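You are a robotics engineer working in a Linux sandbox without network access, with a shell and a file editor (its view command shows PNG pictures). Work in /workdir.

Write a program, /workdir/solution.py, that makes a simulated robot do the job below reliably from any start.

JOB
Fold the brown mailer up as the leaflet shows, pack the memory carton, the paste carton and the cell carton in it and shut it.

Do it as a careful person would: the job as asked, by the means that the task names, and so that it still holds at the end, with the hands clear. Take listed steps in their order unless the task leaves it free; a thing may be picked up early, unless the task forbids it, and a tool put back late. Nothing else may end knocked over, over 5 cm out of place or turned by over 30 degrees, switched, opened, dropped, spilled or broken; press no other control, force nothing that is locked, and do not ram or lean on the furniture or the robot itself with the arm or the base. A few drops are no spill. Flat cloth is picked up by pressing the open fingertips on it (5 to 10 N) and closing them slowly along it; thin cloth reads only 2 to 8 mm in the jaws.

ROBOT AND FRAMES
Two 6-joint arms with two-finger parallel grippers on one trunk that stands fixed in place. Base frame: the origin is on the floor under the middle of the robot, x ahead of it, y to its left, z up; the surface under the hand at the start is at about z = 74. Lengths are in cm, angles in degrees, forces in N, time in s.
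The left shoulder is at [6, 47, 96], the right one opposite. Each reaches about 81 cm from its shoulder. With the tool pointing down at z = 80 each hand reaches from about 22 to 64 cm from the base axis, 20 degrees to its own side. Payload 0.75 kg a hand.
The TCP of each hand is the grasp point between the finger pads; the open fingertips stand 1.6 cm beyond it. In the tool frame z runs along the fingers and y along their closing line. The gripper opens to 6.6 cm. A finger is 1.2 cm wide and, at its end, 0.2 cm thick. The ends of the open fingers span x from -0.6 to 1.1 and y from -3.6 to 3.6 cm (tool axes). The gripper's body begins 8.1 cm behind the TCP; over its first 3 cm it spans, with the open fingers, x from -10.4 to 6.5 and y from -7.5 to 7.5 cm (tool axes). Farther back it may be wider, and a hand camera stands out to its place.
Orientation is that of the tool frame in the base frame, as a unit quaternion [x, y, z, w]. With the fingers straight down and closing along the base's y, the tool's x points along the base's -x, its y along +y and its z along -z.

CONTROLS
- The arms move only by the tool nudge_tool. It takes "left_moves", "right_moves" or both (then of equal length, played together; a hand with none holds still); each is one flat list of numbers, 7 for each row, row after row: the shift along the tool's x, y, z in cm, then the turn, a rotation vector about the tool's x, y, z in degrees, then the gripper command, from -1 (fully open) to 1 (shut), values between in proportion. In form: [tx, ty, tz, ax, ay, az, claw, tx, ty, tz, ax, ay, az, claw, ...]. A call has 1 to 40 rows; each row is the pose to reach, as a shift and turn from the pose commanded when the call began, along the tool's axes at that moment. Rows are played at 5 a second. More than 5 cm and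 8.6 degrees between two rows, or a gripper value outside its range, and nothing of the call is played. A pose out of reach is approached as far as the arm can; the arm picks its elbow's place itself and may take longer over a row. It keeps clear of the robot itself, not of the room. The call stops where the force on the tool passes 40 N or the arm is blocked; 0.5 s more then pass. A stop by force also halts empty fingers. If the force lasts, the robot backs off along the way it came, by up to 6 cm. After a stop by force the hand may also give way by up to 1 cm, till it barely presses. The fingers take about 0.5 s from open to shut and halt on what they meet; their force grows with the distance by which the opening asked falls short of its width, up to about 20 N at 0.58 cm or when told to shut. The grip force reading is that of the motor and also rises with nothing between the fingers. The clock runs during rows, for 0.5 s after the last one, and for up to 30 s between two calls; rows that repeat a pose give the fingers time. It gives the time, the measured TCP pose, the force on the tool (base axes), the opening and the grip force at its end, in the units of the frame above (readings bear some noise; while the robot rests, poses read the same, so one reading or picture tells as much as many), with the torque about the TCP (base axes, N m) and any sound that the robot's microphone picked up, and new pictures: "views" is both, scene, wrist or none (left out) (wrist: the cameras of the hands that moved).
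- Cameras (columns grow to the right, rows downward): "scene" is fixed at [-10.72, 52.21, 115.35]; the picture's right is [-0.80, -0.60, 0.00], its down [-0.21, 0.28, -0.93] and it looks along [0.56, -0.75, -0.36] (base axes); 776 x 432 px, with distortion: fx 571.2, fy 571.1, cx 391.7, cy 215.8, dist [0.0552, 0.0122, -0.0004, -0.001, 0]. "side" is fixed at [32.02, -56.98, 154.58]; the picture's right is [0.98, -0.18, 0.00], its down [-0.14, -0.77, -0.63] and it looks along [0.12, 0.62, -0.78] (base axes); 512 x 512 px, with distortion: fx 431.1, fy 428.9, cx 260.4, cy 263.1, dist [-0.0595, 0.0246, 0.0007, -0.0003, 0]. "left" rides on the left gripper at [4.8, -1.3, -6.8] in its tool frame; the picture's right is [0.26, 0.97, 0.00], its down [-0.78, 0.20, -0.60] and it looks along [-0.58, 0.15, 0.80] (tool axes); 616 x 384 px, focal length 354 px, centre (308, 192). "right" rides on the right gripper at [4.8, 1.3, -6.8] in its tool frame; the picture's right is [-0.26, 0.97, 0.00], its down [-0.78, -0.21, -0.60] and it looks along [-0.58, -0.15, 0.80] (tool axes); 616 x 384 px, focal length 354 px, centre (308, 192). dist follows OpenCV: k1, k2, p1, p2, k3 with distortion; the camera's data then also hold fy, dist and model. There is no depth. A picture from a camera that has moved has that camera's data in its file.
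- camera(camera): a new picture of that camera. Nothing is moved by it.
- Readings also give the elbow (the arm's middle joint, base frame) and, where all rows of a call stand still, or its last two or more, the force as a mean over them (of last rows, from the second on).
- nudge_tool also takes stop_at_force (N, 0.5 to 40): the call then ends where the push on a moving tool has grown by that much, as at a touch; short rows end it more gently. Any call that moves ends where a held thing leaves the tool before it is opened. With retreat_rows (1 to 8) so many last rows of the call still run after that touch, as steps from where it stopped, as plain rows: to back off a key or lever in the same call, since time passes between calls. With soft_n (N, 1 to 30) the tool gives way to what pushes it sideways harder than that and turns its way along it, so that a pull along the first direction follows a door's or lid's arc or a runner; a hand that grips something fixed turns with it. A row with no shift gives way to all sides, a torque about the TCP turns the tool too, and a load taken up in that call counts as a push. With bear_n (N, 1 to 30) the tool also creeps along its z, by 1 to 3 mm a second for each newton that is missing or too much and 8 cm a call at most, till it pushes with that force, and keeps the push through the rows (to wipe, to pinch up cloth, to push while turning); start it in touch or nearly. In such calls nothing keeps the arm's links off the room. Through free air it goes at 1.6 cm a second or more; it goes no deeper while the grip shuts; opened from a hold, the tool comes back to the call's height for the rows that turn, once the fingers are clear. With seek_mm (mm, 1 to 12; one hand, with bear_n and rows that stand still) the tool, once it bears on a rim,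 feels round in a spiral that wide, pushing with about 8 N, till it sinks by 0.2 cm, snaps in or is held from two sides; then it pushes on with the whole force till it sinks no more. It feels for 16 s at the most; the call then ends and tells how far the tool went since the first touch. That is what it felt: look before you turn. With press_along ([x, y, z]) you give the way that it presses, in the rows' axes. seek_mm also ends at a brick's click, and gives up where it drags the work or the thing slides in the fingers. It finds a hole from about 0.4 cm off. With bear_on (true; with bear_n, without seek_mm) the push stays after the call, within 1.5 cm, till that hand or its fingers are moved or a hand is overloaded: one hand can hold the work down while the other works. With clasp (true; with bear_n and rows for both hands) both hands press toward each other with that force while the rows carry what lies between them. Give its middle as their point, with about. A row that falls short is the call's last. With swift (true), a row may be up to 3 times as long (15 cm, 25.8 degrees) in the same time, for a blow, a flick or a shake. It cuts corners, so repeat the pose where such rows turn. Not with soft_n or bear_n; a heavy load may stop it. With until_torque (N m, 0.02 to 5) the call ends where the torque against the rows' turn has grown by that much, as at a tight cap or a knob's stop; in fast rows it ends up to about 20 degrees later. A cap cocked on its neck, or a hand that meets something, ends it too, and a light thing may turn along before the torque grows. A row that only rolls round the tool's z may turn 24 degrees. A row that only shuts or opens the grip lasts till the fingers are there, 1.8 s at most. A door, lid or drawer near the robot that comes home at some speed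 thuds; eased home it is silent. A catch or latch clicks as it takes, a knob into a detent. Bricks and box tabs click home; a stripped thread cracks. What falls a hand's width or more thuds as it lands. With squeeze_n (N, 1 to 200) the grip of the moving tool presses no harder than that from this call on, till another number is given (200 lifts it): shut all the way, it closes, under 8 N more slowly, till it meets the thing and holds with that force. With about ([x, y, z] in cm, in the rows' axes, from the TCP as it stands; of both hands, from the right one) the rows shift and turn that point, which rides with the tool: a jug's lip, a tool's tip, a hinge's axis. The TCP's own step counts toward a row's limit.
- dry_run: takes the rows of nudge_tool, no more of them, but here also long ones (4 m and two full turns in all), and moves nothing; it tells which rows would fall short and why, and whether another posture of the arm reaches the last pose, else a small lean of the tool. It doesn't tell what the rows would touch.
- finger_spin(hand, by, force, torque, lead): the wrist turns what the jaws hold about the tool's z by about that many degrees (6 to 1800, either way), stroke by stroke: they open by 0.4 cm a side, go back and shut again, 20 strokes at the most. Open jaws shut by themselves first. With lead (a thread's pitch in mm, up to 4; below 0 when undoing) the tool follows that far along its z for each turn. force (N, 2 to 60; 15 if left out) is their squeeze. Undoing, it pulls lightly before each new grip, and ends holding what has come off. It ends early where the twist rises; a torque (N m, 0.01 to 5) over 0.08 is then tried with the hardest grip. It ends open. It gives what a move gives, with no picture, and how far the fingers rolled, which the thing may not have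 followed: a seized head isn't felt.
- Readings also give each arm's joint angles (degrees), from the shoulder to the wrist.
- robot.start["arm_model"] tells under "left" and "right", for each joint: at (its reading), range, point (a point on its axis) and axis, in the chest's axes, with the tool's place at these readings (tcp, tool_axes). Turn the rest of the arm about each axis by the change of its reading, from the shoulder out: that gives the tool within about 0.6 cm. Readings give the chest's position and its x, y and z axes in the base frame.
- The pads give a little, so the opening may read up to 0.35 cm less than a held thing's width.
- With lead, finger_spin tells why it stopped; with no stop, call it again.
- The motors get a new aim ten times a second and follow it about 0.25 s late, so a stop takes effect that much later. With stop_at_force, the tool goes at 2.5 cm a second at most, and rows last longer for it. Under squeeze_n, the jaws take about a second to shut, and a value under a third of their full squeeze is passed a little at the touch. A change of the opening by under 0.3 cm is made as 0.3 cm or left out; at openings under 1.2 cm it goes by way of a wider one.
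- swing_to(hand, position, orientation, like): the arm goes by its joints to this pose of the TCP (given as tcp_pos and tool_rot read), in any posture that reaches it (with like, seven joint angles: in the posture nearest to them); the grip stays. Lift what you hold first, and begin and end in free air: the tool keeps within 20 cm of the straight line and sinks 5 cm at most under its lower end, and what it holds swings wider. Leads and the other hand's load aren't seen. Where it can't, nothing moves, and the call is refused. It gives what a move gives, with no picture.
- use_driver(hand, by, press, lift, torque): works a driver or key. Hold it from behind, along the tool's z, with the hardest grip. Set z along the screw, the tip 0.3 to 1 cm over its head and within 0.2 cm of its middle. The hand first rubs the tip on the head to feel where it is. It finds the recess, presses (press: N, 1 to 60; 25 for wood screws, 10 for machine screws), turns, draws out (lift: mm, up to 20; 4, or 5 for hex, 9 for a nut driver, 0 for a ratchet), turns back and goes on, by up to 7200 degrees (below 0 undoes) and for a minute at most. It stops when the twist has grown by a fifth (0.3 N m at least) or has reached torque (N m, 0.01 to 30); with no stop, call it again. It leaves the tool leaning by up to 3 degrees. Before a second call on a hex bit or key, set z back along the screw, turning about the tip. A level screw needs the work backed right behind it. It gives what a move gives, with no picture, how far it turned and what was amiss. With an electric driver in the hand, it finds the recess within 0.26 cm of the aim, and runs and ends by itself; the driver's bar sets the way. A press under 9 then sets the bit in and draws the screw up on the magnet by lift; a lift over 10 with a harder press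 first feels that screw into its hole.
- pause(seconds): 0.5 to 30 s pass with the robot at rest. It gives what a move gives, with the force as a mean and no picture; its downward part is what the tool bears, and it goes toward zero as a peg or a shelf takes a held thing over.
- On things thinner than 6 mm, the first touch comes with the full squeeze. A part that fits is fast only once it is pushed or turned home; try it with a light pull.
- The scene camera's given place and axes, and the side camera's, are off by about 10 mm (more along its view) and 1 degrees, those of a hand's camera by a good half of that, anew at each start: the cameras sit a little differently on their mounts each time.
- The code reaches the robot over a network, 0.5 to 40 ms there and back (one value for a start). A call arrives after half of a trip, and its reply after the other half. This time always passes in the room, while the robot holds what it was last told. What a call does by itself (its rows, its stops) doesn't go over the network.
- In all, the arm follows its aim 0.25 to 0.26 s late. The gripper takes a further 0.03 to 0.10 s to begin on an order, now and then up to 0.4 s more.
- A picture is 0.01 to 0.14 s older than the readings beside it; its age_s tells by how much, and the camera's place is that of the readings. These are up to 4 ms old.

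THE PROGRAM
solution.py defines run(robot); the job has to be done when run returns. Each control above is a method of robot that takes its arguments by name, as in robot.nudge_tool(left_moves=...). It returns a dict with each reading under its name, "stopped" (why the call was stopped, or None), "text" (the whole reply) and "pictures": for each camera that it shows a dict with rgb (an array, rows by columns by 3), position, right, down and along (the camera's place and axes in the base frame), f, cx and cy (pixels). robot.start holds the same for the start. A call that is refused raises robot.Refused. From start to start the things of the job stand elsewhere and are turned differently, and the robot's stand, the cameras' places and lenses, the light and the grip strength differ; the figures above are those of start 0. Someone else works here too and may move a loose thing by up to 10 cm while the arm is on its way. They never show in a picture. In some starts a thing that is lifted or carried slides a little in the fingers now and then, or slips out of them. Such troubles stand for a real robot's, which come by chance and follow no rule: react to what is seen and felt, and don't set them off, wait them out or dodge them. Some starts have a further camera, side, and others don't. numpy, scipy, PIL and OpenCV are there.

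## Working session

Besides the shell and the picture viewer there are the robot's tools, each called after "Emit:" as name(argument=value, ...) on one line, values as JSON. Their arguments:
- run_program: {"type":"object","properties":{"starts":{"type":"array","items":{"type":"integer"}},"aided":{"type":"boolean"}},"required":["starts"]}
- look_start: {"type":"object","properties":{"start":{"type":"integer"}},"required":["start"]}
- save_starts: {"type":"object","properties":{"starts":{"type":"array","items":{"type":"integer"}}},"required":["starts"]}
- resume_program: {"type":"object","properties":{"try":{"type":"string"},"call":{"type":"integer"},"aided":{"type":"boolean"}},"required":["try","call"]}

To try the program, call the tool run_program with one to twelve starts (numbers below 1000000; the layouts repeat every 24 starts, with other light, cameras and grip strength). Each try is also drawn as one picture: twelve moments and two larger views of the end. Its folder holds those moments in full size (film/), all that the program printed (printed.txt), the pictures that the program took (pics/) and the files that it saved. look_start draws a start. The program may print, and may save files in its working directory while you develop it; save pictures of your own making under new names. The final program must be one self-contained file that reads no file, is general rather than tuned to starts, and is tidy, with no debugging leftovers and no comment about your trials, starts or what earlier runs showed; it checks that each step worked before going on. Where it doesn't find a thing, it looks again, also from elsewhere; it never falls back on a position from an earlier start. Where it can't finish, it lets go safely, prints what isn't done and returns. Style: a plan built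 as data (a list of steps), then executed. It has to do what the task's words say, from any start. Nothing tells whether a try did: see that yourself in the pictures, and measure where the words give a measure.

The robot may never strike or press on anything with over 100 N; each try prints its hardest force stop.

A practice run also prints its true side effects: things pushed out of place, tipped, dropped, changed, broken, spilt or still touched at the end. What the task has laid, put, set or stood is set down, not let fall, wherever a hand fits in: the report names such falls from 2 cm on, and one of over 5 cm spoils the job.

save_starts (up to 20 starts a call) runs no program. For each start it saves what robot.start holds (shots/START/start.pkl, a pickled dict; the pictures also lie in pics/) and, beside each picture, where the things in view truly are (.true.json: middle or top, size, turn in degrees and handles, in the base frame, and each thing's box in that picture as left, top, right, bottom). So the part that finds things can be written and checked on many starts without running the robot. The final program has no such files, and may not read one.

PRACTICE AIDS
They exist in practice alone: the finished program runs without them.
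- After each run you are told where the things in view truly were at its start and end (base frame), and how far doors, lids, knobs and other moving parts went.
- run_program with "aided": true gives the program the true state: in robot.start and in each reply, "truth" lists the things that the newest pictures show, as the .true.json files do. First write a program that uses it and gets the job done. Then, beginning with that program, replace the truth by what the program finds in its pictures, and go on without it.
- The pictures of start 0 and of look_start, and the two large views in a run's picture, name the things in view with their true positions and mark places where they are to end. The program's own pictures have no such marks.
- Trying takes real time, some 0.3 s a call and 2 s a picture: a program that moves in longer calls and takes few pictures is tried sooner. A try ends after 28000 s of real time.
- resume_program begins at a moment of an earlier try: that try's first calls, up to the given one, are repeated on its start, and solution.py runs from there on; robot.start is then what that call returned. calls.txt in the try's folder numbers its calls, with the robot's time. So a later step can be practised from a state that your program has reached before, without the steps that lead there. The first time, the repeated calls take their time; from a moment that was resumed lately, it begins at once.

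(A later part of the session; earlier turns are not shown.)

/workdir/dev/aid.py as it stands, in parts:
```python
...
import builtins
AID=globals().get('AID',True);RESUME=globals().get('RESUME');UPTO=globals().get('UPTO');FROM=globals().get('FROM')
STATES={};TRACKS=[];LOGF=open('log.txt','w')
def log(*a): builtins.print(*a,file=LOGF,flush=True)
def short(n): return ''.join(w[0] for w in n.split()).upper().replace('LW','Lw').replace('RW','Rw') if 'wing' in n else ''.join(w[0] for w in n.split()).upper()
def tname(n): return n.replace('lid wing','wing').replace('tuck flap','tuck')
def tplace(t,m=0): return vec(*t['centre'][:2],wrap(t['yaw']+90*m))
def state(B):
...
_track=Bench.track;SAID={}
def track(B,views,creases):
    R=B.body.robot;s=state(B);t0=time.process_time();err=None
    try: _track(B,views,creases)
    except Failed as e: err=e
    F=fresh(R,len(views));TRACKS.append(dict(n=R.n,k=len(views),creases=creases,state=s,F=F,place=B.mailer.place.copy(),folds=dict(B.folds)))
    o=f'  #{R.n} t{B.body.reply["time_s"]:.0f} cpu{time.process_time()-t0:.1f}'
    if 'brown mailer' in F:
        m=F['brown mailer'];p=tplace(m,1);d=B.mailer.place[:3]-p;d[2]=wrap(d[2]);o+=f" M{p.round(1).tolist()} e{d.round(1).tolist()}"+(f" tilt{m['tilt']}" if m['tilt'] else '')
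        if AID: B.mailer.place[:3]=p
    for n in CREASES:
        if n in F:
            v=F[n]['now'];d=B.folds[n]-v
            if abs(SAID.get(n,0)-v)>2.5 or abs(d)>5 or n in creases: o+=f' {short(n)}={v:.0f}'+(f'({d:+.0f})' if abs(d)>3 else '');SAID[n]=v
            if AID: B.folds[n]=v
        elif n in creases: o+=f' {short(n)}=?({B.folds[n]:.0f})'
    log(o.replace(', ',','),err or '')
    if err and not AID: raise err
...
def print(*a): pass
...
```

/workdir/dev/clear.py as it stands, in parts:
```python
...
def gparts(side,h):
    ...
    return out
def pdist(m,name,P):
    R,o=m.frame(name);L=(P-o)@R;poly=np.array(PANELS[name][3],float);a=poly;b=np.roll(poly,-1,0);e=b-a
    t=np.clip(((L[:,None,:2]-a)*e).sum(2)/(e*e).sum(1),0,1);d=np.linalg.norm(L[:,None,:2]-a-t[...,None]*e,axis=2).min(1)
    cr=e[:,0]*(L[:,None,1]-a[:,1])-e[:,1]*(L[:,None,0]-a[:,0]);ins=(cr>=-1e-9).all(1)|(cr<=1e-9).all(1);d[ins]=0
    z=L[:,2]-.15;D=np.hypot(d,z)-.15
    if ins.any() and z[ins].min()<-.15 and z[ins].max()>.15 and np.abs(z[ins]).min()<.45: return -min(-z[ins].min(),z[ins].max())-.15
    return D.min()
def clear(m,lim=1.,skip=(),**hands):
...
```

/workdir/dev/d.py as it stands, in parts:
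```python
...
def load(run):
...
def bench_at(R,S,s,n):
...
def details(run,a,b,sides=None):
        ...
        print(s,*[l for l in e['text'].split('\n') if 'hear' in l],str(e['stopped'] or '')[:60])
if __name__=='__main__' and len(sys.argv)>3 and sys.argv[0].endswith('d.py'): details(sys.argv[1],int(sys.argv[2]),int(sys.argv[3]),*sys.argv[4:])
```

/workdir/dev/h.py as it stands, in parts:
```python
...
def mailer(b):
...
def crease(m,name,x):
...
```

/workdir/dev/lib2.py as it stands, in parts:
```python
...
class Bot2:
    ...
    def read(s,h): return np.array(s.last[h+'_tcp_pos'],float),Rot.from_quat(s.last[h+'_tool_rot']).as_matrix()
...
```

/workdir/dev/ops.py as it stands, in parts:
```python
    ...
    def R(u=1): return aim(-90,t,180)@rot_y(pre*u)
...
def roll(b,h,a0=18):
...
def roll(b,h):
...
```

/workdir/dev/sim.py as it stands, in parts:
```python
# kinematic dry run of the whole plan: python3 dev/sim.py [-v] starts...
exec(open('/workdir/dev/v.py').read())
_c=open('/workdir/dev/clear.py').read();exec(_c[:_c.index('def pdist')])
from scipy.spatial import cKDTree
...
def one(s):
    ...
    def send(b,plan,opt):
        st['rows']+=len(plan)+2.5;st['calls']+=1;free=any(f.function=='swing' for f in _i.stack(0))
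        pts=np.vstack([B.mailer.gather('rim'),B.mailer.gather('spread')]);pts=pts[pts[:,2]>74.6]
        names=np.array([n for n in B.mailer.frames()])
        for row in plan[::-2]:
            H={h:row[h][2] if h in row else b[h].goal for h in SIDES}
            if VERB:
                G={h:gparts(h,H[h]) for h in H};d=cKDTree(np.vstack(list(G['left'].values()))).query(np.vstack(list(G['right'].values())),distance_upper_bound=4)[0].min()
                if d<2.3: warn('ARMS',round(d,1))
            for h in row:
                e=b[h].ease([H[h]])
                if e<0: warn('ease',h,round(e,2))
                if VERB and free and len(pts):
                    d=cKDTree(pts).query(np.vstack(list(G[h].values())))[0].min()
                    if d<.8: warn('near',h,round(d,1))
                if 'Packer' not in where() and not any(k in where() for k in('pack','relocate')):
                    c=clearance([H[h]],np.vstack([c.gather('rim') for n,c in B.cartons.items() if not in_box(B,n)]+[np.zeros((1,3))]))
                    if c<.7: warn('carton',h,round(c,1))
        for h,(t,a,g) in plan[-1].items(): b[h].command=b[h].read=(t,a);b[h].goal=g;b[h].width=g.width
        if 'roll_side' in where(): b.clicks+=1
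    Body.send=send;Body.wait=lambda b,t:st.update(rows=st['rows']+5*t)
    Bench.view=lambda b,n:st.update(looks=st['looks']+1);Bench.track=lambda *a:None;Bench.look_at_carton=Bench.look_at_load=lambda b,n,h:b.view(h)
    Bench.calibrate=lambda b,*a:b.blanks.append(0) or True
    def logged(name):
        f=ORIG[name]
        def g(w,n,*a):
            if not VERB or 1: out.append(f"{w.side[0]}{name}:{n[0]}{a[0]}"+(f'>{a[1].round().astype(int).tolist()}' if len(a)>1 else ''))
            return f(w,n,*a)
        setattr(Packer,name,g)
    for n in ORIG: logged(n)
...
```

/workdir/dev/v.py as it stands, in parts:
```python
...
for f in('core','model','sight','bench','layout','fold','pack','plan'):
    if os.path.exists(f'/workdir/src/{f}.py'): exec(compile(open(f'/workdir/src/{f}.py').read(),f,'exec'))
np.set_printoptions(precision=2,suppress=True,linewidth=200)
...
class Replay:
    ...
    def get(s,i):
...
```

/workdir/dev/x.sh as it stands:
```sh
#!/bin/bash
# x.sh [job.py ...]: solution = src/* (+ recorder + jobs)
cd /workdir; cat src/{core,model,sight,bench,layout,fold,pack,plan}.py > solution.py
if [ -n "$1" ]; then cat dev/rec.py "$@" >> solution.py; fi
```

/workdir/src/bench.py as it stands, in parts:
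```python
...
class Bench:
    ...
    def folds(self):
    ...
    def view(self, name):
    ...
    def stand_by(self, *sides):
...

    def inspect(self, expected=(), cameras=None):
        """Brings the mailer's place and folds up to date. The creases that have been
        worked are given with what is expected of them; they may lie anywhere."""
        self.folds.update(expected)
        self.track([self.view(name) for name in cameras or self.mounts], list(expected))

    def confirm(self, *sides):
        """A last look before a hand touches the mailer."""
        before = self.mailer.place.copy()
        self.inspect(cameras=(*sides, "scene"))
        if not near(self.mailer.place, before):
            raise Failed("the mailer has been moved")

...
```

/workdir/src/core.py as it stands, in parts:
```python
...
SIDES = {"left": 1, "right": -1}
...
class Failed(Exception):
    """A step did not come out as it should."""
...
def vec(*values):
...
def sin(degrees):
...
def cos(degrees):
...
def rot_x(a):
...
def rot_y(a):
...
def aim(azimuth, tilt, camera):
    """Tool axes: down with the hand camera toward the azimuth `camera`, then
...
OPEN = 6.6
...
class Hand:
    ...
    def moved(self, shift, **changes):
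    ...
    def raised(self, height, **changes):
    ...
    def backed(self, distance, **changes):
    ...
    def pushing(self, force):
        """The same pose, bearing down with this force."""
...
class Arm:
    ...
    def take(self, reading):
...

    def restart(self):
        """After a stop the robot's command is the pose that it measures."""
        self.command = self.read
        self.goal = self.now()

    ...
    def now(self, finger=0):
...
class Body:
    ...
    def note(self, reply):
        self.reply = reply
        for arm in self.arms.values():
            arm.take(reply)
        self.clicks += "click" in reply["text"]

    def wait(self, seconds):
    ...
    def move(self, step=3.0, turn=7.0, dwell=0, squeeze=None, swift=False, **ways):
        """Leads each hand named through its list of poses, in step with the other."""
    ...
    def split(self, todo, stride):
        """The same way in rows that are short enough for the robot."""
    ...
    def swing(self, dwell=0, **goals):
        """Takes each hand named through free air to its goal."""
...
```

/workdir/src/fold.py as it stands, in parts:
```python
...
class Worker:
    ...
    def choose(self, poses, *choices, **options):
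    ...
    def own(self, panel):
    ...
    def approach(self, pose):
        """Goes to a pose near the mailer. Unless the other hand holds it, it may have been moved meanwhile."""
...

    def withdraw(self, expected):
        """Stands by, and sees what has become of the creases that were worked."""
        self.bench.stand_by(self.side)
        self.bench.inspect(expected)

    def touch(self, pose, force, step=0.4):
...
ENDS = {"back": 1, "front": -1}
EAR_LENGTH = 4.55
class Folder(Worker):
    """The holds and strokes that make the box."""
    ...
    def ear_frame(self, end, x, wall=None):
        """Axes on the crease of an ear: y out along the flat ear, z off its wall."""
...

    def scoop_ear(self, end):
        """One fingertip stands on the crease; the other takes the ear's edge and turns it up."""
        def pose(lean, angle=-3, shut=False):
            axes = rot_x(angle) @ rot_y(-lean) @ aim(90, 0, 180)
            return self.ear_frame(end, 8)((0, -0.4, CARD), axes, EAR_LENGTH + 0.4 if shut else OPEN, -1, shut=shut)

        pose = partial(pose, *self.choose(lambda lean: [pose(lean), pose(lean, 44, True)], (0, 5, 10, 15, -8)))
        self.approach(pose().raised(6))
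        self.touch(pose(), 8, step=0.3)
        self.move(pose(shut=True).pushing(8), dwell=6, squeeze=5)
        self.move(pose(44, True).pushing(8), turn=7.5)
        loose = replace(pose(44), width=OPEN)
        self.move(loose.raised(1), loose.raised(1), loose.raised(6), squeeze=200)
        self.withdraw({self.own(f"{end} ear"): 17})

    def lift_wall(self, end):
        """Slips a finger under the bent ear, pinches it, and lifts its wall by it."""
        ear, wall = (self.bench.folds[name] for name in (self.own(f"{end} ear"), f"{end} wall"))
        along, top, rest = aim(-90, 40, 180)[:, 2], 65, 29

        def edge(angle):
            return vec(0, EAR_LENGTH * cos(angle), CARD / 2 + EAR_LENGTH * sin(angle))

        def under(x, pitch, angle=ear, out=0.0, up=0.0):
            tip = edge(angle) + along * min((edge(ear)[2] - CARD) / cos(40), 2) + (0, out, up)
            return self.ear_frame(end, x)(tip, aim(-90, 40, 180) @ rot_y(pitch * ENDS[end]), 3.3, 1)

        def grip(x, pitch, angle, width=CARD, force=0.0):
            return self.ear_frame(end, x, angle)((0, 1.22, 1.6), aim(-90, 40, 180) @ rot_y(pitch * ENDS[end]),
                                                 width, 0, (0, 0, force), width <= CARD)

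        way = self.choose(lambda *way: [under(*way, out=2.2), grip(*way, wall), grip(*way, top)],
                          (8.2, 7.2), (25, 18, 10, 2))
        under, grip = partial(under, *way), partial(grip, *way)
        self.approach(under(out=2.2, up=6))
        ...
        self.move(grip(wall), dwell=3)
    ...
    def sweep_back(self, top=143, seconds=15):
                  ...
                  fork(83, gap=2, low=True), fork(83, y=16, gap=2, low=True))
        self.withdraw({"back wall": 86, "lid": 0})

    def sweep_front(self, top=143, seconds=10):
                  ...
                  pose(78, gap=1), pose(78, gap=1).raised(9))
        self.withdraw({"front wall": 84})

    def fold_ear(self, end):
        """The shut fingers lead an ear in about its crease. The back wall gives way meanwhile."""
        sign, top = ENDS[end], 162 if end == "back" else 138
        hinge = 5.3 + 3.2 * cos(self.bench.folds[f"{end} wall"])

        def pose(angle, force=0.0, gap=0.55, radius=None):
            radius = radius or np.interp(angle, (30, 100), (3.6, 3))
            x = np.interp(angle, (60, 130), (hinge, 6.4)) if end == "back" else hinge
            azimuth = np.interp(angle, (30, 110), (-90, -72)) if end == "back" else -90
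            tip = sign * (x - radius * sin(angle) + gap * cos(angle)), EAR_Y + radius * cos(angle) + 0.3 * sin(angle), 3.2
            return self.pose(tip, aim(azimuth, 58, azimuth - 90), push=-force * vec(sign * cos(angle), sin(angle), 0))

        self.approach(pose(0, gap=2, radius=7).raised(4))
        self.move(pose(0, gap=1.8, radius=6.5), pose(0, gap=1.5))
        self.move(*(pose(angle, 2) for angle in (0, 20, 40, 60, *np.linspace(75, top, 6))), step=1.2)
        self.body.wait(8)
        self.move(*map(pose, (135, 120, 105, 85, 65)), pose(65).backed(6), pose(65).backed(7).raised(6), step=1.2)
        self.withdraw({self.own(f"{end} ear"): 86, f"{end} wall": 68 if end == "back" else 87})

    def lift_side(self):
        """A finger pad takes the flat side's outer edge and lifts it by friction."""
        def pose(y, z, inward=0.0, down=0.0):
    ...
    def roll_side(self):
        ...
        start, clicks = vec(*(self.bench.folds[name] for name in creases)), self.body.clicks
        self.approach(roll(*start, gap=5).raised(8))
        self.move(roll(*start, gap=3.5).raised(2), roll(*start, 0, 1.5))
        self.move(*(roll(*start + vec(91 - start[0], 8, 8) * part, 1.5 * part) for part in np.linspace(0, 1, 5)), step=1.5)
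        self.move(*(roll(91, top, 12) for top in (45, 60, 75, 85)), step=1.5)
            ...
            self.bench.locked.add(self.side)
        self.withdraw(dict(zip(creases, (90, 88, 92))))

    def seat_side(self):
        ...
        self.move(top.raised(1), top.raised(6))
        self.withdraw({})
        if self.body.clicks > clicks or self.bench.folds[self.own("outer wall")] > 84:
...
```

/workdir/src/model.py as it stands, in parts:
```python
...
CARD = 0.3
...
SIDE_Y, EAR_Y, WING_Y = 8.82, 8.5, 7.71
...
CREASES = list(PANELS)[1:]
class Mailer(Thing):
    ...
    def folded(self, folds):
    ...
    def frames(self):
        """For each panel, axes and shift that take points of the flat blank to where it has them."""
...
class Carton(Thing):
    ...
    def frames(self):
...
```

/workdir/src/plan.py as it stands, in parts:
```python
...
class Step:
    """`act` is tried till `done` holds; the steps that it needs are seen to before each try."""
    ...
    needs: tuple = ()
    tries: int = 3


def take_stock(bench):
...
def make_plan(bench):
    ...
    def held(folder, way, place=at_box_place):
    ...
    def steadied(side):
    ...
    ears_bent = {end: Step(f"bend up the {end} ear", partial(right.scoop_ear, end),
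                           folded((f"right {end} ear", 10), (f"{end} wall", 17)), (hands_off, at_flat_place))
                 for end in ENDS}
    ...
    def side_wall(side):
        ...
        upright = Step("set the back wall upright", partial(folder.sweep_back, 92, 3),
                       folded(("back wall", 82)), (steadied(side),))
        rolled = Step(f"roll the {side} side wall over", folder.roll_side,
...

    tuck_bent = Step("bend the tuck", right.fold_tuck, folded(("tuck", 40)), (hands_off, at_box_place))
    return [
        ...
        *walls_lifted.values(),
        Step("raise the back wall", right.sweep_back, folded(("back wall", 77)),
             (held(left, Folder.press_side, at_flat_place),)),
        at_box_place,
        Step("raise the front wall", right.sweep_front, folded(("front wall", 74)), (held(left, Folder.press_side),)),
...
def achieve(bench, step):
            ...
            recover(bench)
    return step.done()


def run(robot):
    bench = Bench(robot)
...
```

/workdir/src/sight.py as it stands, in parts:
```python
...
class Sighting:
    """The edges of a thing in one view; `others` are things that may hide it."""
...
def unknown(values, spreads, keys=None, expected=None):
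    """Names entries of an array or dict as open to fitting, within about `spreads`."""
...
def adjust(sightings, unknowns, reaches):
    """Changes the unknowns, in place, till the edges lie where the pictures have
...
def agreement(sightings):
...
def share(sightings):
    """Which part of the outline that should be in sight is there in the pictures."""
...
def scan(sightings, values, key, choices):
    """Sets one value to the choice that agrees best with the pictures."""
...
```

```bash
cd /workdir; sed -n '211,218p;281,294p' dev/ops.py | cut -c1-330
python3 - <<'E'
def sub(f,a,b):
    s=open(f).read();assert s.count(a)==1,(f,a,s.count(a));open(f,'w').write(s.replace(a,b))
sub('src/core.py','''    def restart(self):
        """After a stop the robot's command is the pose that it measures."""
        self.command = self.read
        self.goal = self.now()''','''    def restart(self, shut=False):
        """After a stop the robot's command is the pose that it measures."""
        self.command = self.read
        self.goal = replace(self.now(), shut=shut)''')
sub('src/core.py','''            for arm in self.arms.values():
                arm.restart()
            raise''','''            for side, arm in self.arms.items():
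                arm.restart(arm.goal.shut or any(row[side][2].shut for row in plan if side in row))
            raise''')
E
cat > /tmp/job.py <<'E'
AID=False;RESUME=('063_start9',129)
def job(B):
    W=Folder(B,'right');R=B.body.robot;end='front'
    def ear(): return R.T['right front ear']['now']
    first=True
    for a0,sq,off,F,lean in [(-3,5,-.4,8,0),(-5,5,-.4,8,0),(-7,5,-.4,8,0),(-3,5,-1.3,8,0),(-5,5,-1.3,8,0),(-5,8,-1.3,13,0),(-5,8,-.4,13,0),(-5,3,-.4,8,0),(-5,12,-1.3,16,0),(-5,5,-1.3,8,12),(-3,5,-.4,8,0)]:
        def pose(angle=a0,shut=False):
            axes = rot_x(angle) @ rot_y(-lean) @ aim(90, 0, 180)
            return W.ear_frame(end, 8)((0, off, CARD), axes, EAR_LENGTH - off if shut else OPEN, -1, shut=shut)
        W.swing(pose().raised(6),2);B.inspect(cameras=['right','scene']);o=f'{a0,sq,off,F,lean} e0={ear():.0f}'
        W.touch(pose(),F,step=.3)
        W.move(pose(shut=True).pushing(F),dwell=6,squeeze=sq);o+=f' w{W.arm.width:.1f} {ear():.0f} |'
        W.move(pose((12*4.55/(4.55-off))+a0,True).pushing(F),turn=7.5);o+=f' {ear():.1f}'
        for k in range(5): B.body.wait(.5);o+=f' {ear():.1f}'
        o+=f' w{W.arm.width:.1f}'
        loose=replace(W.arm.goal,width=OPEN,shut=False);W.move(loose.raised(1),loose.raised(1),loose.raised(6),squeeze=200);builtins.print(o)
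E
dev/x.sh /tmp/job.py dev/aid.py
```

```text
def earpose(F,end,a,t=58,f=0,cam=180,cx=5.5,off=.55,r=None):
    az=-90+(np.interp(a,[30,110],[0,18]) if end>0 else 0);r=np.interp(a,[30,100],[3.6,3]) if r is None else r
    return F((end*(cx-r*sin(a)+off*cos(a)),8.5+r*cos(a)+.3*sin(a),3.2),aim(az,t,az+270),push=f*vec(-end*cos(a),-sin(a),0))
def earfold(b,h,end,top=135,a0=0):
    m=mailer(b);F=here(b,SIDES[h]);cx=5.3+3.2*cos(m.folds['back wall' if end>0 else 'front wall']);S=lambda a,**k:earpose(F,end,a,cx=cx,**k)
    b.swing(**{h:S(0,r=8,off=2.).raised(4)});b.move(**{h:[S(0,r=7,off=1.8),S(0,off=1.5)]})
    b.move(step=1.2,dwell=20,**{h:[S(a,f=1.5) for a in (0,20,40,60,*np.linspace(75,top,5))]});look(b,'over',h)
    b.move(step=1.2,**{h:[S(a) for a in(120,105,85,65)]+[S(65).backed(6)]});b.cam(h);b.say('rest')
def earfold(b,h,end,top=None):
    top=top or (162 if end>0 else 138)
    m=mailer(b);F=here(b,SIDES[h]);cx=5.3+3.2*cos(m.folds['back wall' if end>0 else 'front wall']);S=lambda a,**k:earpose(F,end,a,cx=cx if end<0 else np.interp(a,[60,130],[cx,6.4]),**k)
    b.swing(**{h:S(0,r=8,off=2.).raised(4)});b.move(**{h:[S(0,r=7,off=1.8),S(0,off=1.5)]})
    b.move(step=1.2,**{h:[S(a,f=2) for a in (0,20,40,60,*np.linspace(75,top,6))]});b.wait(8);look(b,'over',h)
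    b.move(step=1.2,**{h:[S(a) for a in(135,120,105,85,65)]+[S(65).backed(6)]});b.cam(h);b.say('rest')
def roll(b,h):
    m=mailer(b);F=here(b,SIDES[h]);S=lambda *a,**k:rollpose(F,*a,**k);o=OTHER[h];A,B,C=[m.folds[f'{h} {n}'] for n in('outer wall','wall top','inner wall')]
    g=S(A,B,C,f=0,out=1.5);out=F.M@vec(0,1,0);b.swing(**{h:g.moved(out*4).raised(6)});b.move(**{h:[g.moved(out*2).raised(1),g]})
    b.move(step=1.5,**{h:[S(A+(91-A)*u,B+8*u,C+8*u,f=1.5*u) for u in(0,.25,.5,.75,1)]});look(b,'up',h)
    b.move(step=1.5,**{h:[S(91,k,12) for k in(45,60,75,85)]});look(b,'level',h)
    b.move(step=1,**{h:[S(91,90,k) for k in(20,32,45)]});look(b,'225',h)
    b.move(step=1,**{h:[S(90,90,k) for k in(60,75,85)]});look(b,'265',h)
    b.move(dwell=4,**{h:S(90,90,90,f=0,w=1,shut=True)});look(b,'squeezed',h)
```

Emit:
resume_program(try="063_start9", call=129, aided=true)

```text
start 9: the program ran to its end; ended at 375 s after 143 calls; force stops 0; side effects: none; picture: runs/064_start9/film.png
truly, at the start (base frame, cm): brown mailer middle [45.4, -26.7, 74.1], turned -97.0 degrees; memory carton middle [30.1, 1.6, 74.8], turned 68.0 degrees; brown mailer inside top [45.8, -26.8, 74.3], turned -97.0 degrees; paste carton middle [41.4, 2.6, 74.9], turned 59.0 degrees; cell carton middle [50.4, 9.8, 74.8], turned -113.0 degrees; brown mailer left inner wall middle [47.7, -8.0, 74.1], turned to -0.0 degrees (shut 90.0, open 0.0); brown mailer left front ear middle [38.6, -15.0, 74.1], turned to -0.0 degrees (shut 90.0, open 0.0); brown mailer left wall top middle [47.3, -11.3, 74.1], turned to -0.0 degrees (shut 90.0, open 0.0); brown mailer right outer wall middle [43.9, -38.6, 74.1], turned to -0.0 degrees (shut 90.0, open 0.0); brown mailer right wall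 top middle [43.5, -42.1, 74.1], turned to -0.0 degrees (shut 90.0, open 0.0); brown mailer right inner wall middle [43.0, -45.4, 74.1], turned to -0.0 degrees (shut 90.0, open 0.0); brown mailer right front ear middle [36.0, -36.4, 74.1], turned to -0.0 degrees (shut 90.0, open 0.0); brown mailer left outer wall middle [46.9, -14.8, 74.1], turned to -0.0 degrees (shut 90.0, open 0.0); brown mailer right back ear middle [52.1, -38.4, 74.1], turned to 0.0 degrees (shut 90.0, open 0.0); brown mailer front wall middle [37.2, -25.7, 74.1], turned to 0.0 degrees (shut 90.0, open 0.0); brown mailer back wall middle [53.6, -27.7, 74.1], turned to -0.0 degrees (shut 90.0, open 0.0)
truly, at the end (base frame, cm): brown mailer middle [44.0, -5.4, 74.2], turned -92.0 degrees; memory carton middle [30.8, -41.9, 74.8], turned 128.0 degrees; brown mailer inside top [44.4, -5.4, 74.3], turned -92.0 degrees; paste carton middle [54.7, -46.6, 74.9], turned 60.0 degrees; cell carton middle [54.5, 11.1, 74.8], turned -93.0 degrees; brown mailer right front ear middle [35.5, -15.8, 74.2], turned to 0.6 degrees (shut 90.0, open 0.0); brown mailer right outer wall middle [43.6, -17.4, 74.2], turned to 0.1 degrees (shut 90.0, open 0.0); brown mailer right wall top middle [43.4, -20.9, 74.2], turned to 0.1 degrees (shut 90.0, open 0.0); brown mailer right inner wall middle [43.3, -24.3, 74.2], turned to -0.0 degrees (shut 90.0, open 0.0); brown mailer front wall middle [35.7, -5.1, 74.2], turned to 0.0 degrees (shut 90.0, open 0.0); brown mailer right back ear middle [51.8, -16.3, 74.8], turned to 16.3 degrees (shut 90.0, open 0.0); brown mailer left front ear middle [36.2, 5.7, 74.2], turned to 0.0 degrees (shut 90.0, open 0.0); brown mailer left wall top middle [44.6, 10.1, 74.2], turned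 to 0.1 degrees (shut 90.0, open 0.0); brown mailer left inner wall middle [44.7, 13.5, 74.2], turned to -0.1 degrees (shut 90.0, open 0.0); brown mailer back wall middle [52.3, -5.7, 74.2], turned to -0.0 degrees (shut 90.0, open 0.0); brown mailer left outer wall middle [44.4, 6.6, 74.2], turned to -0.0 degrees (shut 90.0, open 0.0)
truly, parts that move: brown mailer left inner wall turns from 90 (shut) to 0 (open) degrees: -0 at the start, -0.1 to -0 on the way, -0.1 at the end; brown mailer left front ear turns from 90 (shut) to 0 (open) degrees: -0 at the start, -0 to 0.1 on the way, 0 at the end; brown mailer left wall top turns from 90 (shut) to 0 (open) degrees: -0 at the start, -0 to 0.6 on the way, 0.1 at the end; brown mailer right outer wall turns from 90 (shut) to 0 (open) degrees: -0 at the start, -0 to 0.2 on the way, 0.1 at the end; brown mailer right wall top turns from 90 (shut) to 0 (open) degrees: -0 at the start, -0 to 0.3 on the way, 0.1 at the end; brown mailer right inner wall turns from 90 (shut) to 0 (open) degrees: -0 at the start, -0 to -0 on the way, -0 at the end; brown mailer right front ear turns from 90 (shut) to 0 (open) degrees: -0 at the start, -0 to 10.6 on the way, 0.6 at the end; brown mailer left outer wall turns from 90 (shut) to 0 (open) degrees: -0 at the start, -0.1 to -0 on the way, -0 at the end
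(-3, 5, -0.4, 8, 0) e0=0 w4.5 -0 | 10.4 10.6 10.6 10.6 10.6 10.6 w4.5
(-5, 5, -0.4, 8, 0) e0=0 w6.1 0 | 0.0 0.0 0.0 0.0 -0.0 -0.0 w0.0
(-7, 5, -0.4, 8, 0) e0=0 w6.1 0 | 0.0 0.0 0.0 0.0 0.0 0.0 w0.0
(-3, 5, -1.3, 8, 0) e0=0 w5.3 -0 | 10.2 10.4 10.4 10.5 10.5 10.5 w5.3
(-5, 5, -1.3, 8, 0) e0=0 w6.0 0 | 0.1 0.1 0.1 0.0 0.0 0.0 w0.0
(-5, 8, -1.3, 13, 0) e0=0 w4.9 0 | 9.4 9.5 9.5 9.6 9.6 9.6 w4.9
(-5, 8, -0.4, 13, 0) e0=0 w3.9 0 | 0.0 0.0 0.0 0.0 0.0 0.0 w0.0
(-5, 3, -0.4, 8, 0) e0=0 w6.1 0 | 0.0 0.0 0.0 0.0 0.0 -0.0 w0.0
(-5, 12, -1.3, 16, 0) e0=0 w5.0 0 | 9.7 9.9 9.9 9.9 10.0 10.0 w5.0
(-5, 5, -1.3, 8, 12) e0=0 w5.8 0 | 0.5 0.5 0.0 0.0 0.0 0.0 w0.0
(-3, 5, -0.4, 8, 0) e0=0 w4.5 0 | 10.4 10.5 10.5 10.5 10.5 10.5 w4.5
END
```

```bash
cd /workdir; cat > /tmp/job.py <<'E'
AID=False;RESUME=('063_start9',129)
def job(B):
    R=B.body.robot
    for side,end,vs in [('right','front',[(-3,5,-.4,8,0),(-3,10,-.4,15,0),(-3,10,-1.3,15,0)]),('left','front',[(-3,5,-1.3,8,0),(-3,10,-1.3,15,0)]),('left','back',[(-2,7,-.4,11,10),(-3,10,-1.3,15,10)])]:
      W=Folder(B,side)
      def ear(): return R.T[f'{side} {end} ear']['now']
      for a0,sq,off,F,lean in vs:
        def pose(angle=a0,shut=False):
            axes = rot_x(angle) @ rot_y(-lean) @ aim(90, 0, 180)
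            return W.ear_frame(end, 8)((0, off, CARD), axes, EAR_LENGTH - off if shut else OPEN, -1, shut=shut)
        W.swing(pose().raised(6),2);B.inspect(cameras=[side,'scene']);o=f'{side,end,a0,sq,off,F,lean} e0={ear():.0f}'
        if ear()>8: break
        W.touch(pose(),F,step=.3)
        W.move(pose(shut=True).pushing(F),dwell=6,squeeze=sq);o+=f' w{W.arm.width:.1f} {ear():.0f} |'
        for a in(10,13,16,19,22,26,32,40):
            W.move(pose((a*4.55/(4.55-off))+a0,True).pushing(F),turn=7.5);m=B.mailer;p=(W.arm.now(-SIDES[side]).tip-m.origin)@m.axes
            o+=f" {a}:{ear():.1f},w{W.arm.width:.2f},g{B.body.reply[side+'_gripper_force']:.0f},y{p[1]:.1f},z{p[2]:.1f}"
            if ear()<5 and a>12: break
        loose=replace(W.arm.goal,width=OPEN,shut=False);W.move(loose.raised(1),loose.raised(1),loose.raised(6),squeeze=200);builtins.print(o,f'rest {ear():.0f}')
      B.stand_by(side)
E
dev/x.sh /tmp/job.py dev/aid.py
```

```text
(no output)
```

Emit:
resume_program(try="063_start9", call=129, aided=true)

```text
start 9: the program ran to its end; ended at 270 s after 47 calls; force stops 0; side effects: wj mailer front is still touched; wj mailer left front ear is still touched; picture: runs/065_start9/film.png
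truly, at the start (base frame, cm): brown mailer middle [45.4, -26.7, 74.1], turned -97.0 degrees; memory carton middle [30.1, 1.6, 74.8], turned 68.0 degrees; brown mailer inside top [45.8, -26.8, 74.3], turned -97.0 degrees; paste carton middle [41.4, 2.6, 74.9], turned 59.0 degrees; cell carton middle [50.4, 9.8, 74.8], turned -113.0 degrees; brown mailer left inner wall middle [47.7, -8.0, 74.1], turned to -0.0 degrees (shut 90.0, open 0.0); brown mailer left front ear middle [38.6, -15.0, 74.1], turned to -0.0 degrees (shut 90.0, open 0.0); brown mailer left wall top middle [47.3, -11.3, 74.1], turned to -0.0 degrees (shut 90.0, open 0.0); brown mailer right outer wall middle [43.9, -38.6, 74.1], turned to -0.0 degrees (shut 90.0, open 0.0); brown mailer right wall top middle [43.5, -42.1, 74.1], turned to -0.0 degrees (shut 90.0, open 0.0); brown mailer right inner wall middle [43.0, -45.4, 74.1], turned to -0.0 degrees (shut 90.0, open 0.0); brown mailer right front ear middle [36.0, -36.4, 74.1], turned to -0.0 degrees (shut 90.0, open 0.0); brown mailer left outer wall middle [46.9, -14.8, 74.1], turned to -0.0 degrees (shut 90.0, open 0.0); brown mailer right back ear middle [52.1, -38.4, 74.1], turned to 0.0 degrees (shut 90.0, open 0.0); brown mailer front wall middle [37.2, -25.7, 74.1], turned to 0.0 degrees (shut 90.0, open 0.0); brown mailer back wall middle [53.6, -27.7, 74.1], turned to -0.0 degrees (shut 90.0, open 0.0)
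truly, at the end (base frame, cm): brown mailer middle [42.3, -8.4, 74.2], turned -92.0 degrees; memory carton middle [30.8, -41.9, 74.8], turned 128.0 degrees; brown mailer inside top [42.7, -8.5, 74.3], turned -92.0 degrees; paste carton middle [54.7, -46.6, 74.9], turned 60.0 degrees; cell carton middle [54.5, 11.1, 74.8], turned -93.0 degrees; brown mailer left front ear middle [34.5, 2.4, 75.0], turned to 22.9 degrees (shut 90.0, open 0.0); brown mailer left outer wall middle [42.7, 3.6, 74.2], turned to 0.1 degrees (shut 90.0, open 0.0); brown mailer left wall top middle [42.8, 7.0, 74.2], turned to 0.4 degrees (shut 90.0, open 0.0); brown mailer front wall middle [34.1, -8.2, 74.1], turned to 0.0 degrees (shut 90.0, open 0.0); brown mailer left inner wall middle [42.9, 10.4, 74.2], turned to -0.0 degrees (shut 90.0, open 0.0); brown mailer left back ear middle [50.8, 2.0, 74.2], turned to 0.1 degrees (shut 90.0, open 0.0); brown mailer back wall middle [50.6, -8.7, 74.2], turned to -0.0 degrees (shut 90.0, open 0.0); brown mailer right inner wall middle [41.7, -27.3, 74.2], turned to -0.0 degrees (shut 90.0, open 0.0); brown mailer right front ear middle [33.8, -18.9, 74.3], turned to 3.9 degrees (shut 90.0, open 0.0); brown mailer right wall top middle [41.8, -23.9, 74.2], turned to 0.2 degrees (shut 90.0, open 0.0); brown mailer right outer wall middle [42.0, -20.4, 74.2], turned to 0.0 degrees (shut 90.0, open 0.0)
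truly, parts that move: brown mailer left inner wall turns from 90 (shut) to 0 (open) degrees: -0 at the start, -0 to -0 on the way, -0 at the end; brown mailer left front ear turns from 90 (shut) to 0 (open) degrees: -0 at the start, -0 to 22.9 on the way, 22.9 at the end; brown mailer left wall top turns from 90 (shut) to 0 (open) degrees: -0 at the start, -0 to 0.6 on the way, 0.4 at the end; brown mailer right outer wall turns from 90 (shut) to 0 (open) degrees: -0 at the start, -0 to 0.2 on the way, 0 at the end; brown mailer right wall top turns from 90 (shut) to 0 (open) degrees: -0 at the start, -0 to 0.3 on the way, 0.2 at the end; brown mailer right inner wall turns from 90 (shut) to 0 (open) degrees: -0 at the start, -0 to -0 on the way, -0 at the end; brown mailer right front ear turns from 90 (shut) to 0 (open) degrees: -0 at the start, -0.1 to 18.4 on the way, 3.9 at the end; brown mailer left outer wall turns from 90 (shut) to 0 (open) degrees: -0 at the start, -0 to 0.1 on the way, 0.1 at the end
('right', 'front', -3, 5, -0.4, 8, 0) e0=0 w4.5 0 | 10:8.3,w4.46,g4,y-8.6,z0.2 13:0.0,w2.98,g0,y-9.1,z0.2 rest 0
('right', 'front', -3, 10, -0.4, 15, 0) e0=0 w4.3 0 | 10:7.3,w4.25,g8,y-8.7,z0.2 13:9.6,w4.25,g8,y-8.7,z0.3 16:12.3,w4.25,g8,y-8.7,z0.3 19:15.0,w4.25,g8,y-8.7,z0.3 22:-0.1,w2.69,g0,y-9.0,z0.3 rest 0
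('right', 'front', -3, 10, -1.3, 15, 0) e0=0 w5.3 0 | 10:8.7,w5.28,g8,y-7.8,z0.2 13:11.4,w5.26,g8,y-7.8,z0.2 16:13.9,w5.26,g8,y-7.8,z0.2 19:15.9,w5.23,g8,y-7.8,z0.2 22:18.4,w5.23,g9,y-7.8,z0.2 26:3.3,w3.79,g0,y-8.1,z0.2 rest 4
^^^^^^^^^^^^^^^^^^^^^^^^^^^^^^
  File "solution.py", line 362, in move
    self.play({side: way[1:] + way[-1:] * dwell for side, way in rows.items()}, squeeze, swift)
    ~~~~~~~~~^^^^^^^^^^^^^^^^^^^^^^^^^^^^^^^^^^^^^^^^^^^^^^^^^^^^^^^^^^^^^^^^^^^^^^^^^^^^^^^^^^
  File "solution.py", line 367, in play
    poses = {side: self[side].commands(way) for side, way in rows.items()}
                   ~~~~~~~~~~~~~~~~~~~^^^^^
  File "solution.py", line 304, in commands
    raise Failed(f"the {self.side} arm can't reach {hand.tip.round(1)}")
<run_path>.Failed: the left arm can't reach [34.3 -1.  74.3]
```

```bash
cd /workdir; cat > /tmp/c.py <<'E'
exec(open('/workdir/dev/d.py').read().split("if __name__")[0])
_c=open('/workdir/dev/clear.py').read();exec(_c[:_c.index('def pdist')])
from scipy.spatial import cKDTree
R,S=load('063_start0');B=bench_at(R,S,S['states'][286],286)
def gaps(B,h,hand,lim=1.5):
    G=gparts(h,hand);o=[]
    for n,(A,s) in B.mailer.frames().items():
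        f=B.mailer.faces[n];P=np.vstack([f.rim,f.spread])@A.T+s;t=cKDTree(P)
        for k,Q in G.items():
            d=t.query(Q)[0].min()
            if d<lim: o.append(f'{k}/{short(n)}{d:.1f}')
    return ' '.join(o)
for n in(288,289):
    e,T=R.log[n][3],R.log[n][4];B.body['left'].take(e);B.mailer.place[:3]=tplace(T['brown mailer'],1)+(-.2,.1,0)
    B.folds.update({tname(k):v['now'] for k,v in T.items() if 'now' in v});print(n,gaps(B,'left',B.body['left'].now()))
    print(e['left_joint angles'],B.body['left'].now().axes)
k=R.log[289][2];print(np.array(k['left_moves']).reshape(-1,7)[:,:6].round(1))
E
python3 /tmp/c.py
```

```text
288 tip+/LBE0.5 fin+/LBE0.8 tip-/LBE0.3 fin-/LBE0.7
[31.4, 55.7, 0.0, 75.1, 81.4, 46.2, -28.5] [[-1.   -0.   -0.01]
 [ 0.    0.53 -0.85]
 [ 0.01 -0.85 -0.53]]
289 tip+/BW1.2 tip-/BW1.1 tip+/LBE0.5 fin+/LBE0.2 tip-/LBE1.1 fin-/LBE0.3 rail/Lw1.0
[40.3, 52.4, 0.0, 82.2, 110.8, 24.4, -37.4] [[-0.93 -0.22  0.31]
 [-0.38  0.49 -0.79]
 [ 0.02 -0.85 -0.53]]
[[  2.2  -1.    0.3   0.1   1.6   1.7]
 [  3.   -1.1   0.4   0.2   1.7   1.7]
 [  3.7  -1.2   0.5   0.3   1.8   1.7]
 [  4.3  -1.5   0.7   0.3   0.8   1. ]
 [  4.9  -1.7   1.    0.4  -0.1   0.4]
 [  5.3  -2.    1.3   0.5  -2.2  -0.9]
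 [  5.7  -2.2   1.7   0.5  -4.2  -2.3]
 [  5.8  -2.7   2.2   0.6  -7.3  -4.4]
 [  5.6  -3.1   2.8   0.6 -11.   -6.8]
 [  4.9  -3.5   3.5   0.8 -14.8  -9.3]
 [  4.2  -3.    4.2   0.1 -15.1 -10.3]
 [  3.1  -3.1   4.4   0.1 -15.8 -10.7]
 [  1.9  -3.2   4.5   0.  -16.4 -11. ]]
```

```bash
cd /workdir; cat > dev/ed.py <<'E'
def sub(f,a,b,n=1):
    f='/workdir/'+(f if '/' in f else f'src/{f}.py');s=open(f).read();assert s.count(a)==n,(f,a[:60],s.count(a));open(f,'w').write(s.replace(a,b))
def cut(f,a,z,b):
    "replace from a up to (not including) z"
    f='/workdir/'+(f if '/' in f else f'src/{f}.py');s=open(f).read();assert s.count(a)==1,(f,a[:60],s.count(a));i=s.index(a);j=s.index(z,i+1) if z else len(s);open(f,'w').write(s[:i]+b+s[j:])
E
python3 - <<'E'
exec(open('/workdir/dev/ed.py').read())
cut('fold','    def scoop_ear','    def lift_wall','''    def scoop_ear(self, end):
        """One fingertip stands by the crease; the other takes the ear's edge, close to the table, and turns it up."""
        def pose(lean, angle=-2.5, shut=False):
            axes = rot_x(angle) @ rot_y(-lean) @ aim(90, 0, 180)
            return self.ear_frame(end, 8)((0, -1.3, CARD), axes, EAR_LENGTH + 0.9 if shut else OPEN, -1, shut=shut)

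        pose = partial(pose, *self.choose(lambda lean: [pose(lean), pose(lean, 38, True)], (0, 5, 10, 15, -8)))
        self.approach(pose().raised(6))
        self.touch(pose(), 10, step=0.3)
        self.move(pose(shut=True).pushing(10), dwell=6, squeeze=7)
        self.move(*(pose(angle, True).pushing(10) for angle in (-5, -5, 38)), turn=7.5)
        loose = replace(pose(38), width=OPEN)
        self.move(loose.raised(1), loose.raised(1), loose.raised(6), squeeze=200)
        self.withdraw({self.own(f"{end} ear"): 17})

''')
cut('fold','    def fold_ear','    def lift_side','''    def fold_ear(self, end):
        """The shut fingers lead an ear in about its crease. At the back, the wall gives way
        meanwhile, and the gripper has to be in front of the lid's wing before it goes in."""
        sign, top = ENDS[end], 162 if end == "back" else 138
        hinge = 5.3 + 3.5 * cos(self.bench.folds[f"{end} wall"])

        def pose(angle, force=0.0, gap=0.55, radius=3.1):
            x = np.interp(angle, (60, 130), (hinge, 6.4)) if end == "back" else hinge
            azimuth = np.interp(angle, (0, 45), (-84, -72)) if end == "back" else -90
            tip = sign * (x - radius * sin(angle) + gap * cos(angle)), EAR_Y + radius * cos(angle) + 0.3 * sin(angle), 3.5
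            return self.pose(tip, aim(azimuth, 61, azimuth - 90), push=-force * vec(sign * cos(angle), sin(angle), 0))

        self.approach(pose(0, gap=2.2, radius=7).raised(4))
        self.move(pose(0, gap=2.2, radius=6.5), pose(0, gap=2, radius=3.4))
        self.move(pose(0, 3, radius=3.4), pose(20, 3, radius=3.3), pose(42, 3), step=1.2, dwell=1)
        self.move(*(pose(angle, 2) for angle in np.linspace(58, top, 7)), step=1.2)
        self.body.wait(8)
        self.move(*map(pose, (135, 120, 105, 85, 65)), pose(65).backed(6), pose(65).backed(7).raised(6), step=1.2)
        self.withdraw({self.own(f"{end} ear"): 86, f"{end} wall": 68 if end == "back" else 87})

''')
sub('fold','''        self.approach(roll(*start, gap=5).raised(8))
        self.move(roll(*start, gap=3.5).raised(2), roll(*start, 0, 1.5))
''','''        under, out = roll(*start, 0, 1.5), self.bench.mailer.axes[:, 1] * SIDES[self.side]
        self.approach(under.moved(5.5 * out).raised(5))
        self.move(under.moved(4 * out).raised(0.5), under)
''')
sub('fold','self.withdraw(dict(zip(creases, (90, 88, 92))))','self.withdraw(*(dict(zip(creases, angles)) for angles in ((90, 88, 92), (47, 53, 44), (25, 5, 10))))')
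sub('fold','''    def withdraw(self, expected):''','''    def withdraw(self, *outcomes):''')
sub('fold','''self.bench.inspect(expected)''','''self.bench.inspect(*outcomes)''')
sub('fold','self.withdraw({})','self.withdraw()')
sub('fold','self.withdraw({"back wall": 86, "lid": 0})','''self.withdraw({"back wall": 86, "lid": 0, **({self.own("back ear"): 0} if top > 100 else {})})''')
sub('fold','self.withdraw({"front wall": 84})','self.withdraw({"front wall": 84, self.own("front ear"): 0})')
cut('bench','    def inspect','    def confirm','''    def inspect(self, *outcomes, cameras=None):
        """Brings the mailer's place and folds up to date. Each outcome is a likely
        state of the creases that have just been worked; these may lie anywhere."""
        self.track([self.view(name) for name in cameras or self.mounts], outcomes or [{}])

''')
cut('bench','    def track',None,'''    def track(self, views, outcomes):
        mailer, fits = self.mailer, []
        sightings = [Sighting(view, mailer, self.cartons.values()) for view in views]
        place, folds = mailer.place.copy(), dict(mailer.folds)
        for outcome in outcomes:
            mailer.place[:] = place
            mailer.folds.update({**folds, **outcome})
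            unknowns = unknown(mailer.place, (3, 3, 10))
            unknowns += unknown(mailer.folds, [30 if name in outcome else 4 for name in CREASES], CREASES)
            adjust(sightings, unknowns[:3], (3, 2, 1.5))
            for name in outcome:
                scan(sightings, mailer.folds, name, np.arange(0, 121, 6))
            adjust(sightings, unknowns, (1.5, 1, 0.7, 0.5, 0.4))
            fits.append((agreement(sightings), mailer.place.copy(), dict(mailer.folds)))
        _, mailer.place[:], folds = max(fits, key=lambda fit: fit[0])
        mailer.folds.update(folds)
        if share(sightings) < 0.5:
            raise Failed("the mailer isn't where it should be")
''')
sub('dev/aid.py','''def track(B,views,creases):
    R=B.body.robot;s=state(B);t0=time.process_time();err=None
    try: _track(B,views,creases)''','''def track(B,views,outcomes):
    R=B.body.robot;s=state(B);t0=time.process_time();err=None;creases=list(outcomes[0])
    try: _track(B,views,outcomes)''')
sub('dev/aid.py','creases=creases,state','creases=creases,outcomes=outcomes,state')
sub('dev/aid.py',"AID=globals().get('AID',True)","AID=globals().get('AID',False)")
sub('dev/aid.py',"        if AID: B.mailer.place[:3]=p\n","")
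sub('plan','''    tries: int = 3
''','''    tries: int = 3
    vital: bool = True
''')
sub('plan','''    return step.done()


def run''','''    return step.done() or not step.vital


def run''')
sub('plan','''                       folded(("back wall", 82)), (steadied(side),))''','''                       folded(("back wall", 82)), (steadied(side),), tries=1, vital=False)''')
sub('plan','''        Step("raise the back wall", right.sweep_back, folded(("back wall", 77)),
             (held(left, Folder.press_side, at_flat_place),)),
''','''        Step("raise the back wall", right.sweep_back, folded(("back wall", 70)), (side_held,)),
        Step("bend the back wall further", right.sweep_back, folded(("back wall", 83)), (side_held,), 1, vital=False),
''')
sub('plan','''    tuck_bent = Step(''','''    side_held = held(left, Folder.press_side, at_flat_place)
    tuck_bent = Step(''')
sub('plan','folded((f"right {end} ear", 10), (f"{end} wall", 17)), (hands_off, at_flat_place))','folded((f"right {end} ear", 10), (f"{end} wall", 17)), (hands_off, at_flat_place), 6)')
sub('dev/sim.py',"Bench.track=lambda *a:None","Bench.track=lambda b,v,o:b.folds.update(o[0])")
sub('dev/sim.py',"for k in('pack','relocate')","for k in('pack','carry','slide')")
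E
dev/x.sh dev/aid.py; (OMP_NUM_THREADS=1 python3 dev/sim.py -v 10 14 20 > /tmp/sim.txt 2>&1; cat /tmp/sim.txt | cut -c1-900)
```

```text
10 [ 41. -10.] 556s 215c 160p cpu51 lcarry:p(15,180)>[41,6,28] rcarry:p(25,0)>[68,-28,48] lcarry:c(15,180)>[54,15,71] FAILED pack the memory carton Trouble with 'bring the memory carton to hand': there is no way to move the carton.
14 [ 41. -10.] 500s 190c 145p cpu47 lcarry:p(15,0)>[58,15,12] rcarry:c(45,0)>[70,-27,44] FAILED pack the memory carton Trouble with 'bring the memory carton to hand': there is no way to move the carton.
20 [ 41. -10.] 793s 307c 186p cpu51 lcarry:m(15,0)>[42,22,9] lcarry:c(15,180)>[54,9,107] lcarry:m(15,0)>[35,9,29] rpack:m(15,0) lcarry:p(45,180)>[40,6,190] rpack:p(15,180) lcarry:c(15,180)>[40,8,207] rpack:c(18,180) [shut_lid/withdraw near right 0.4] 
```

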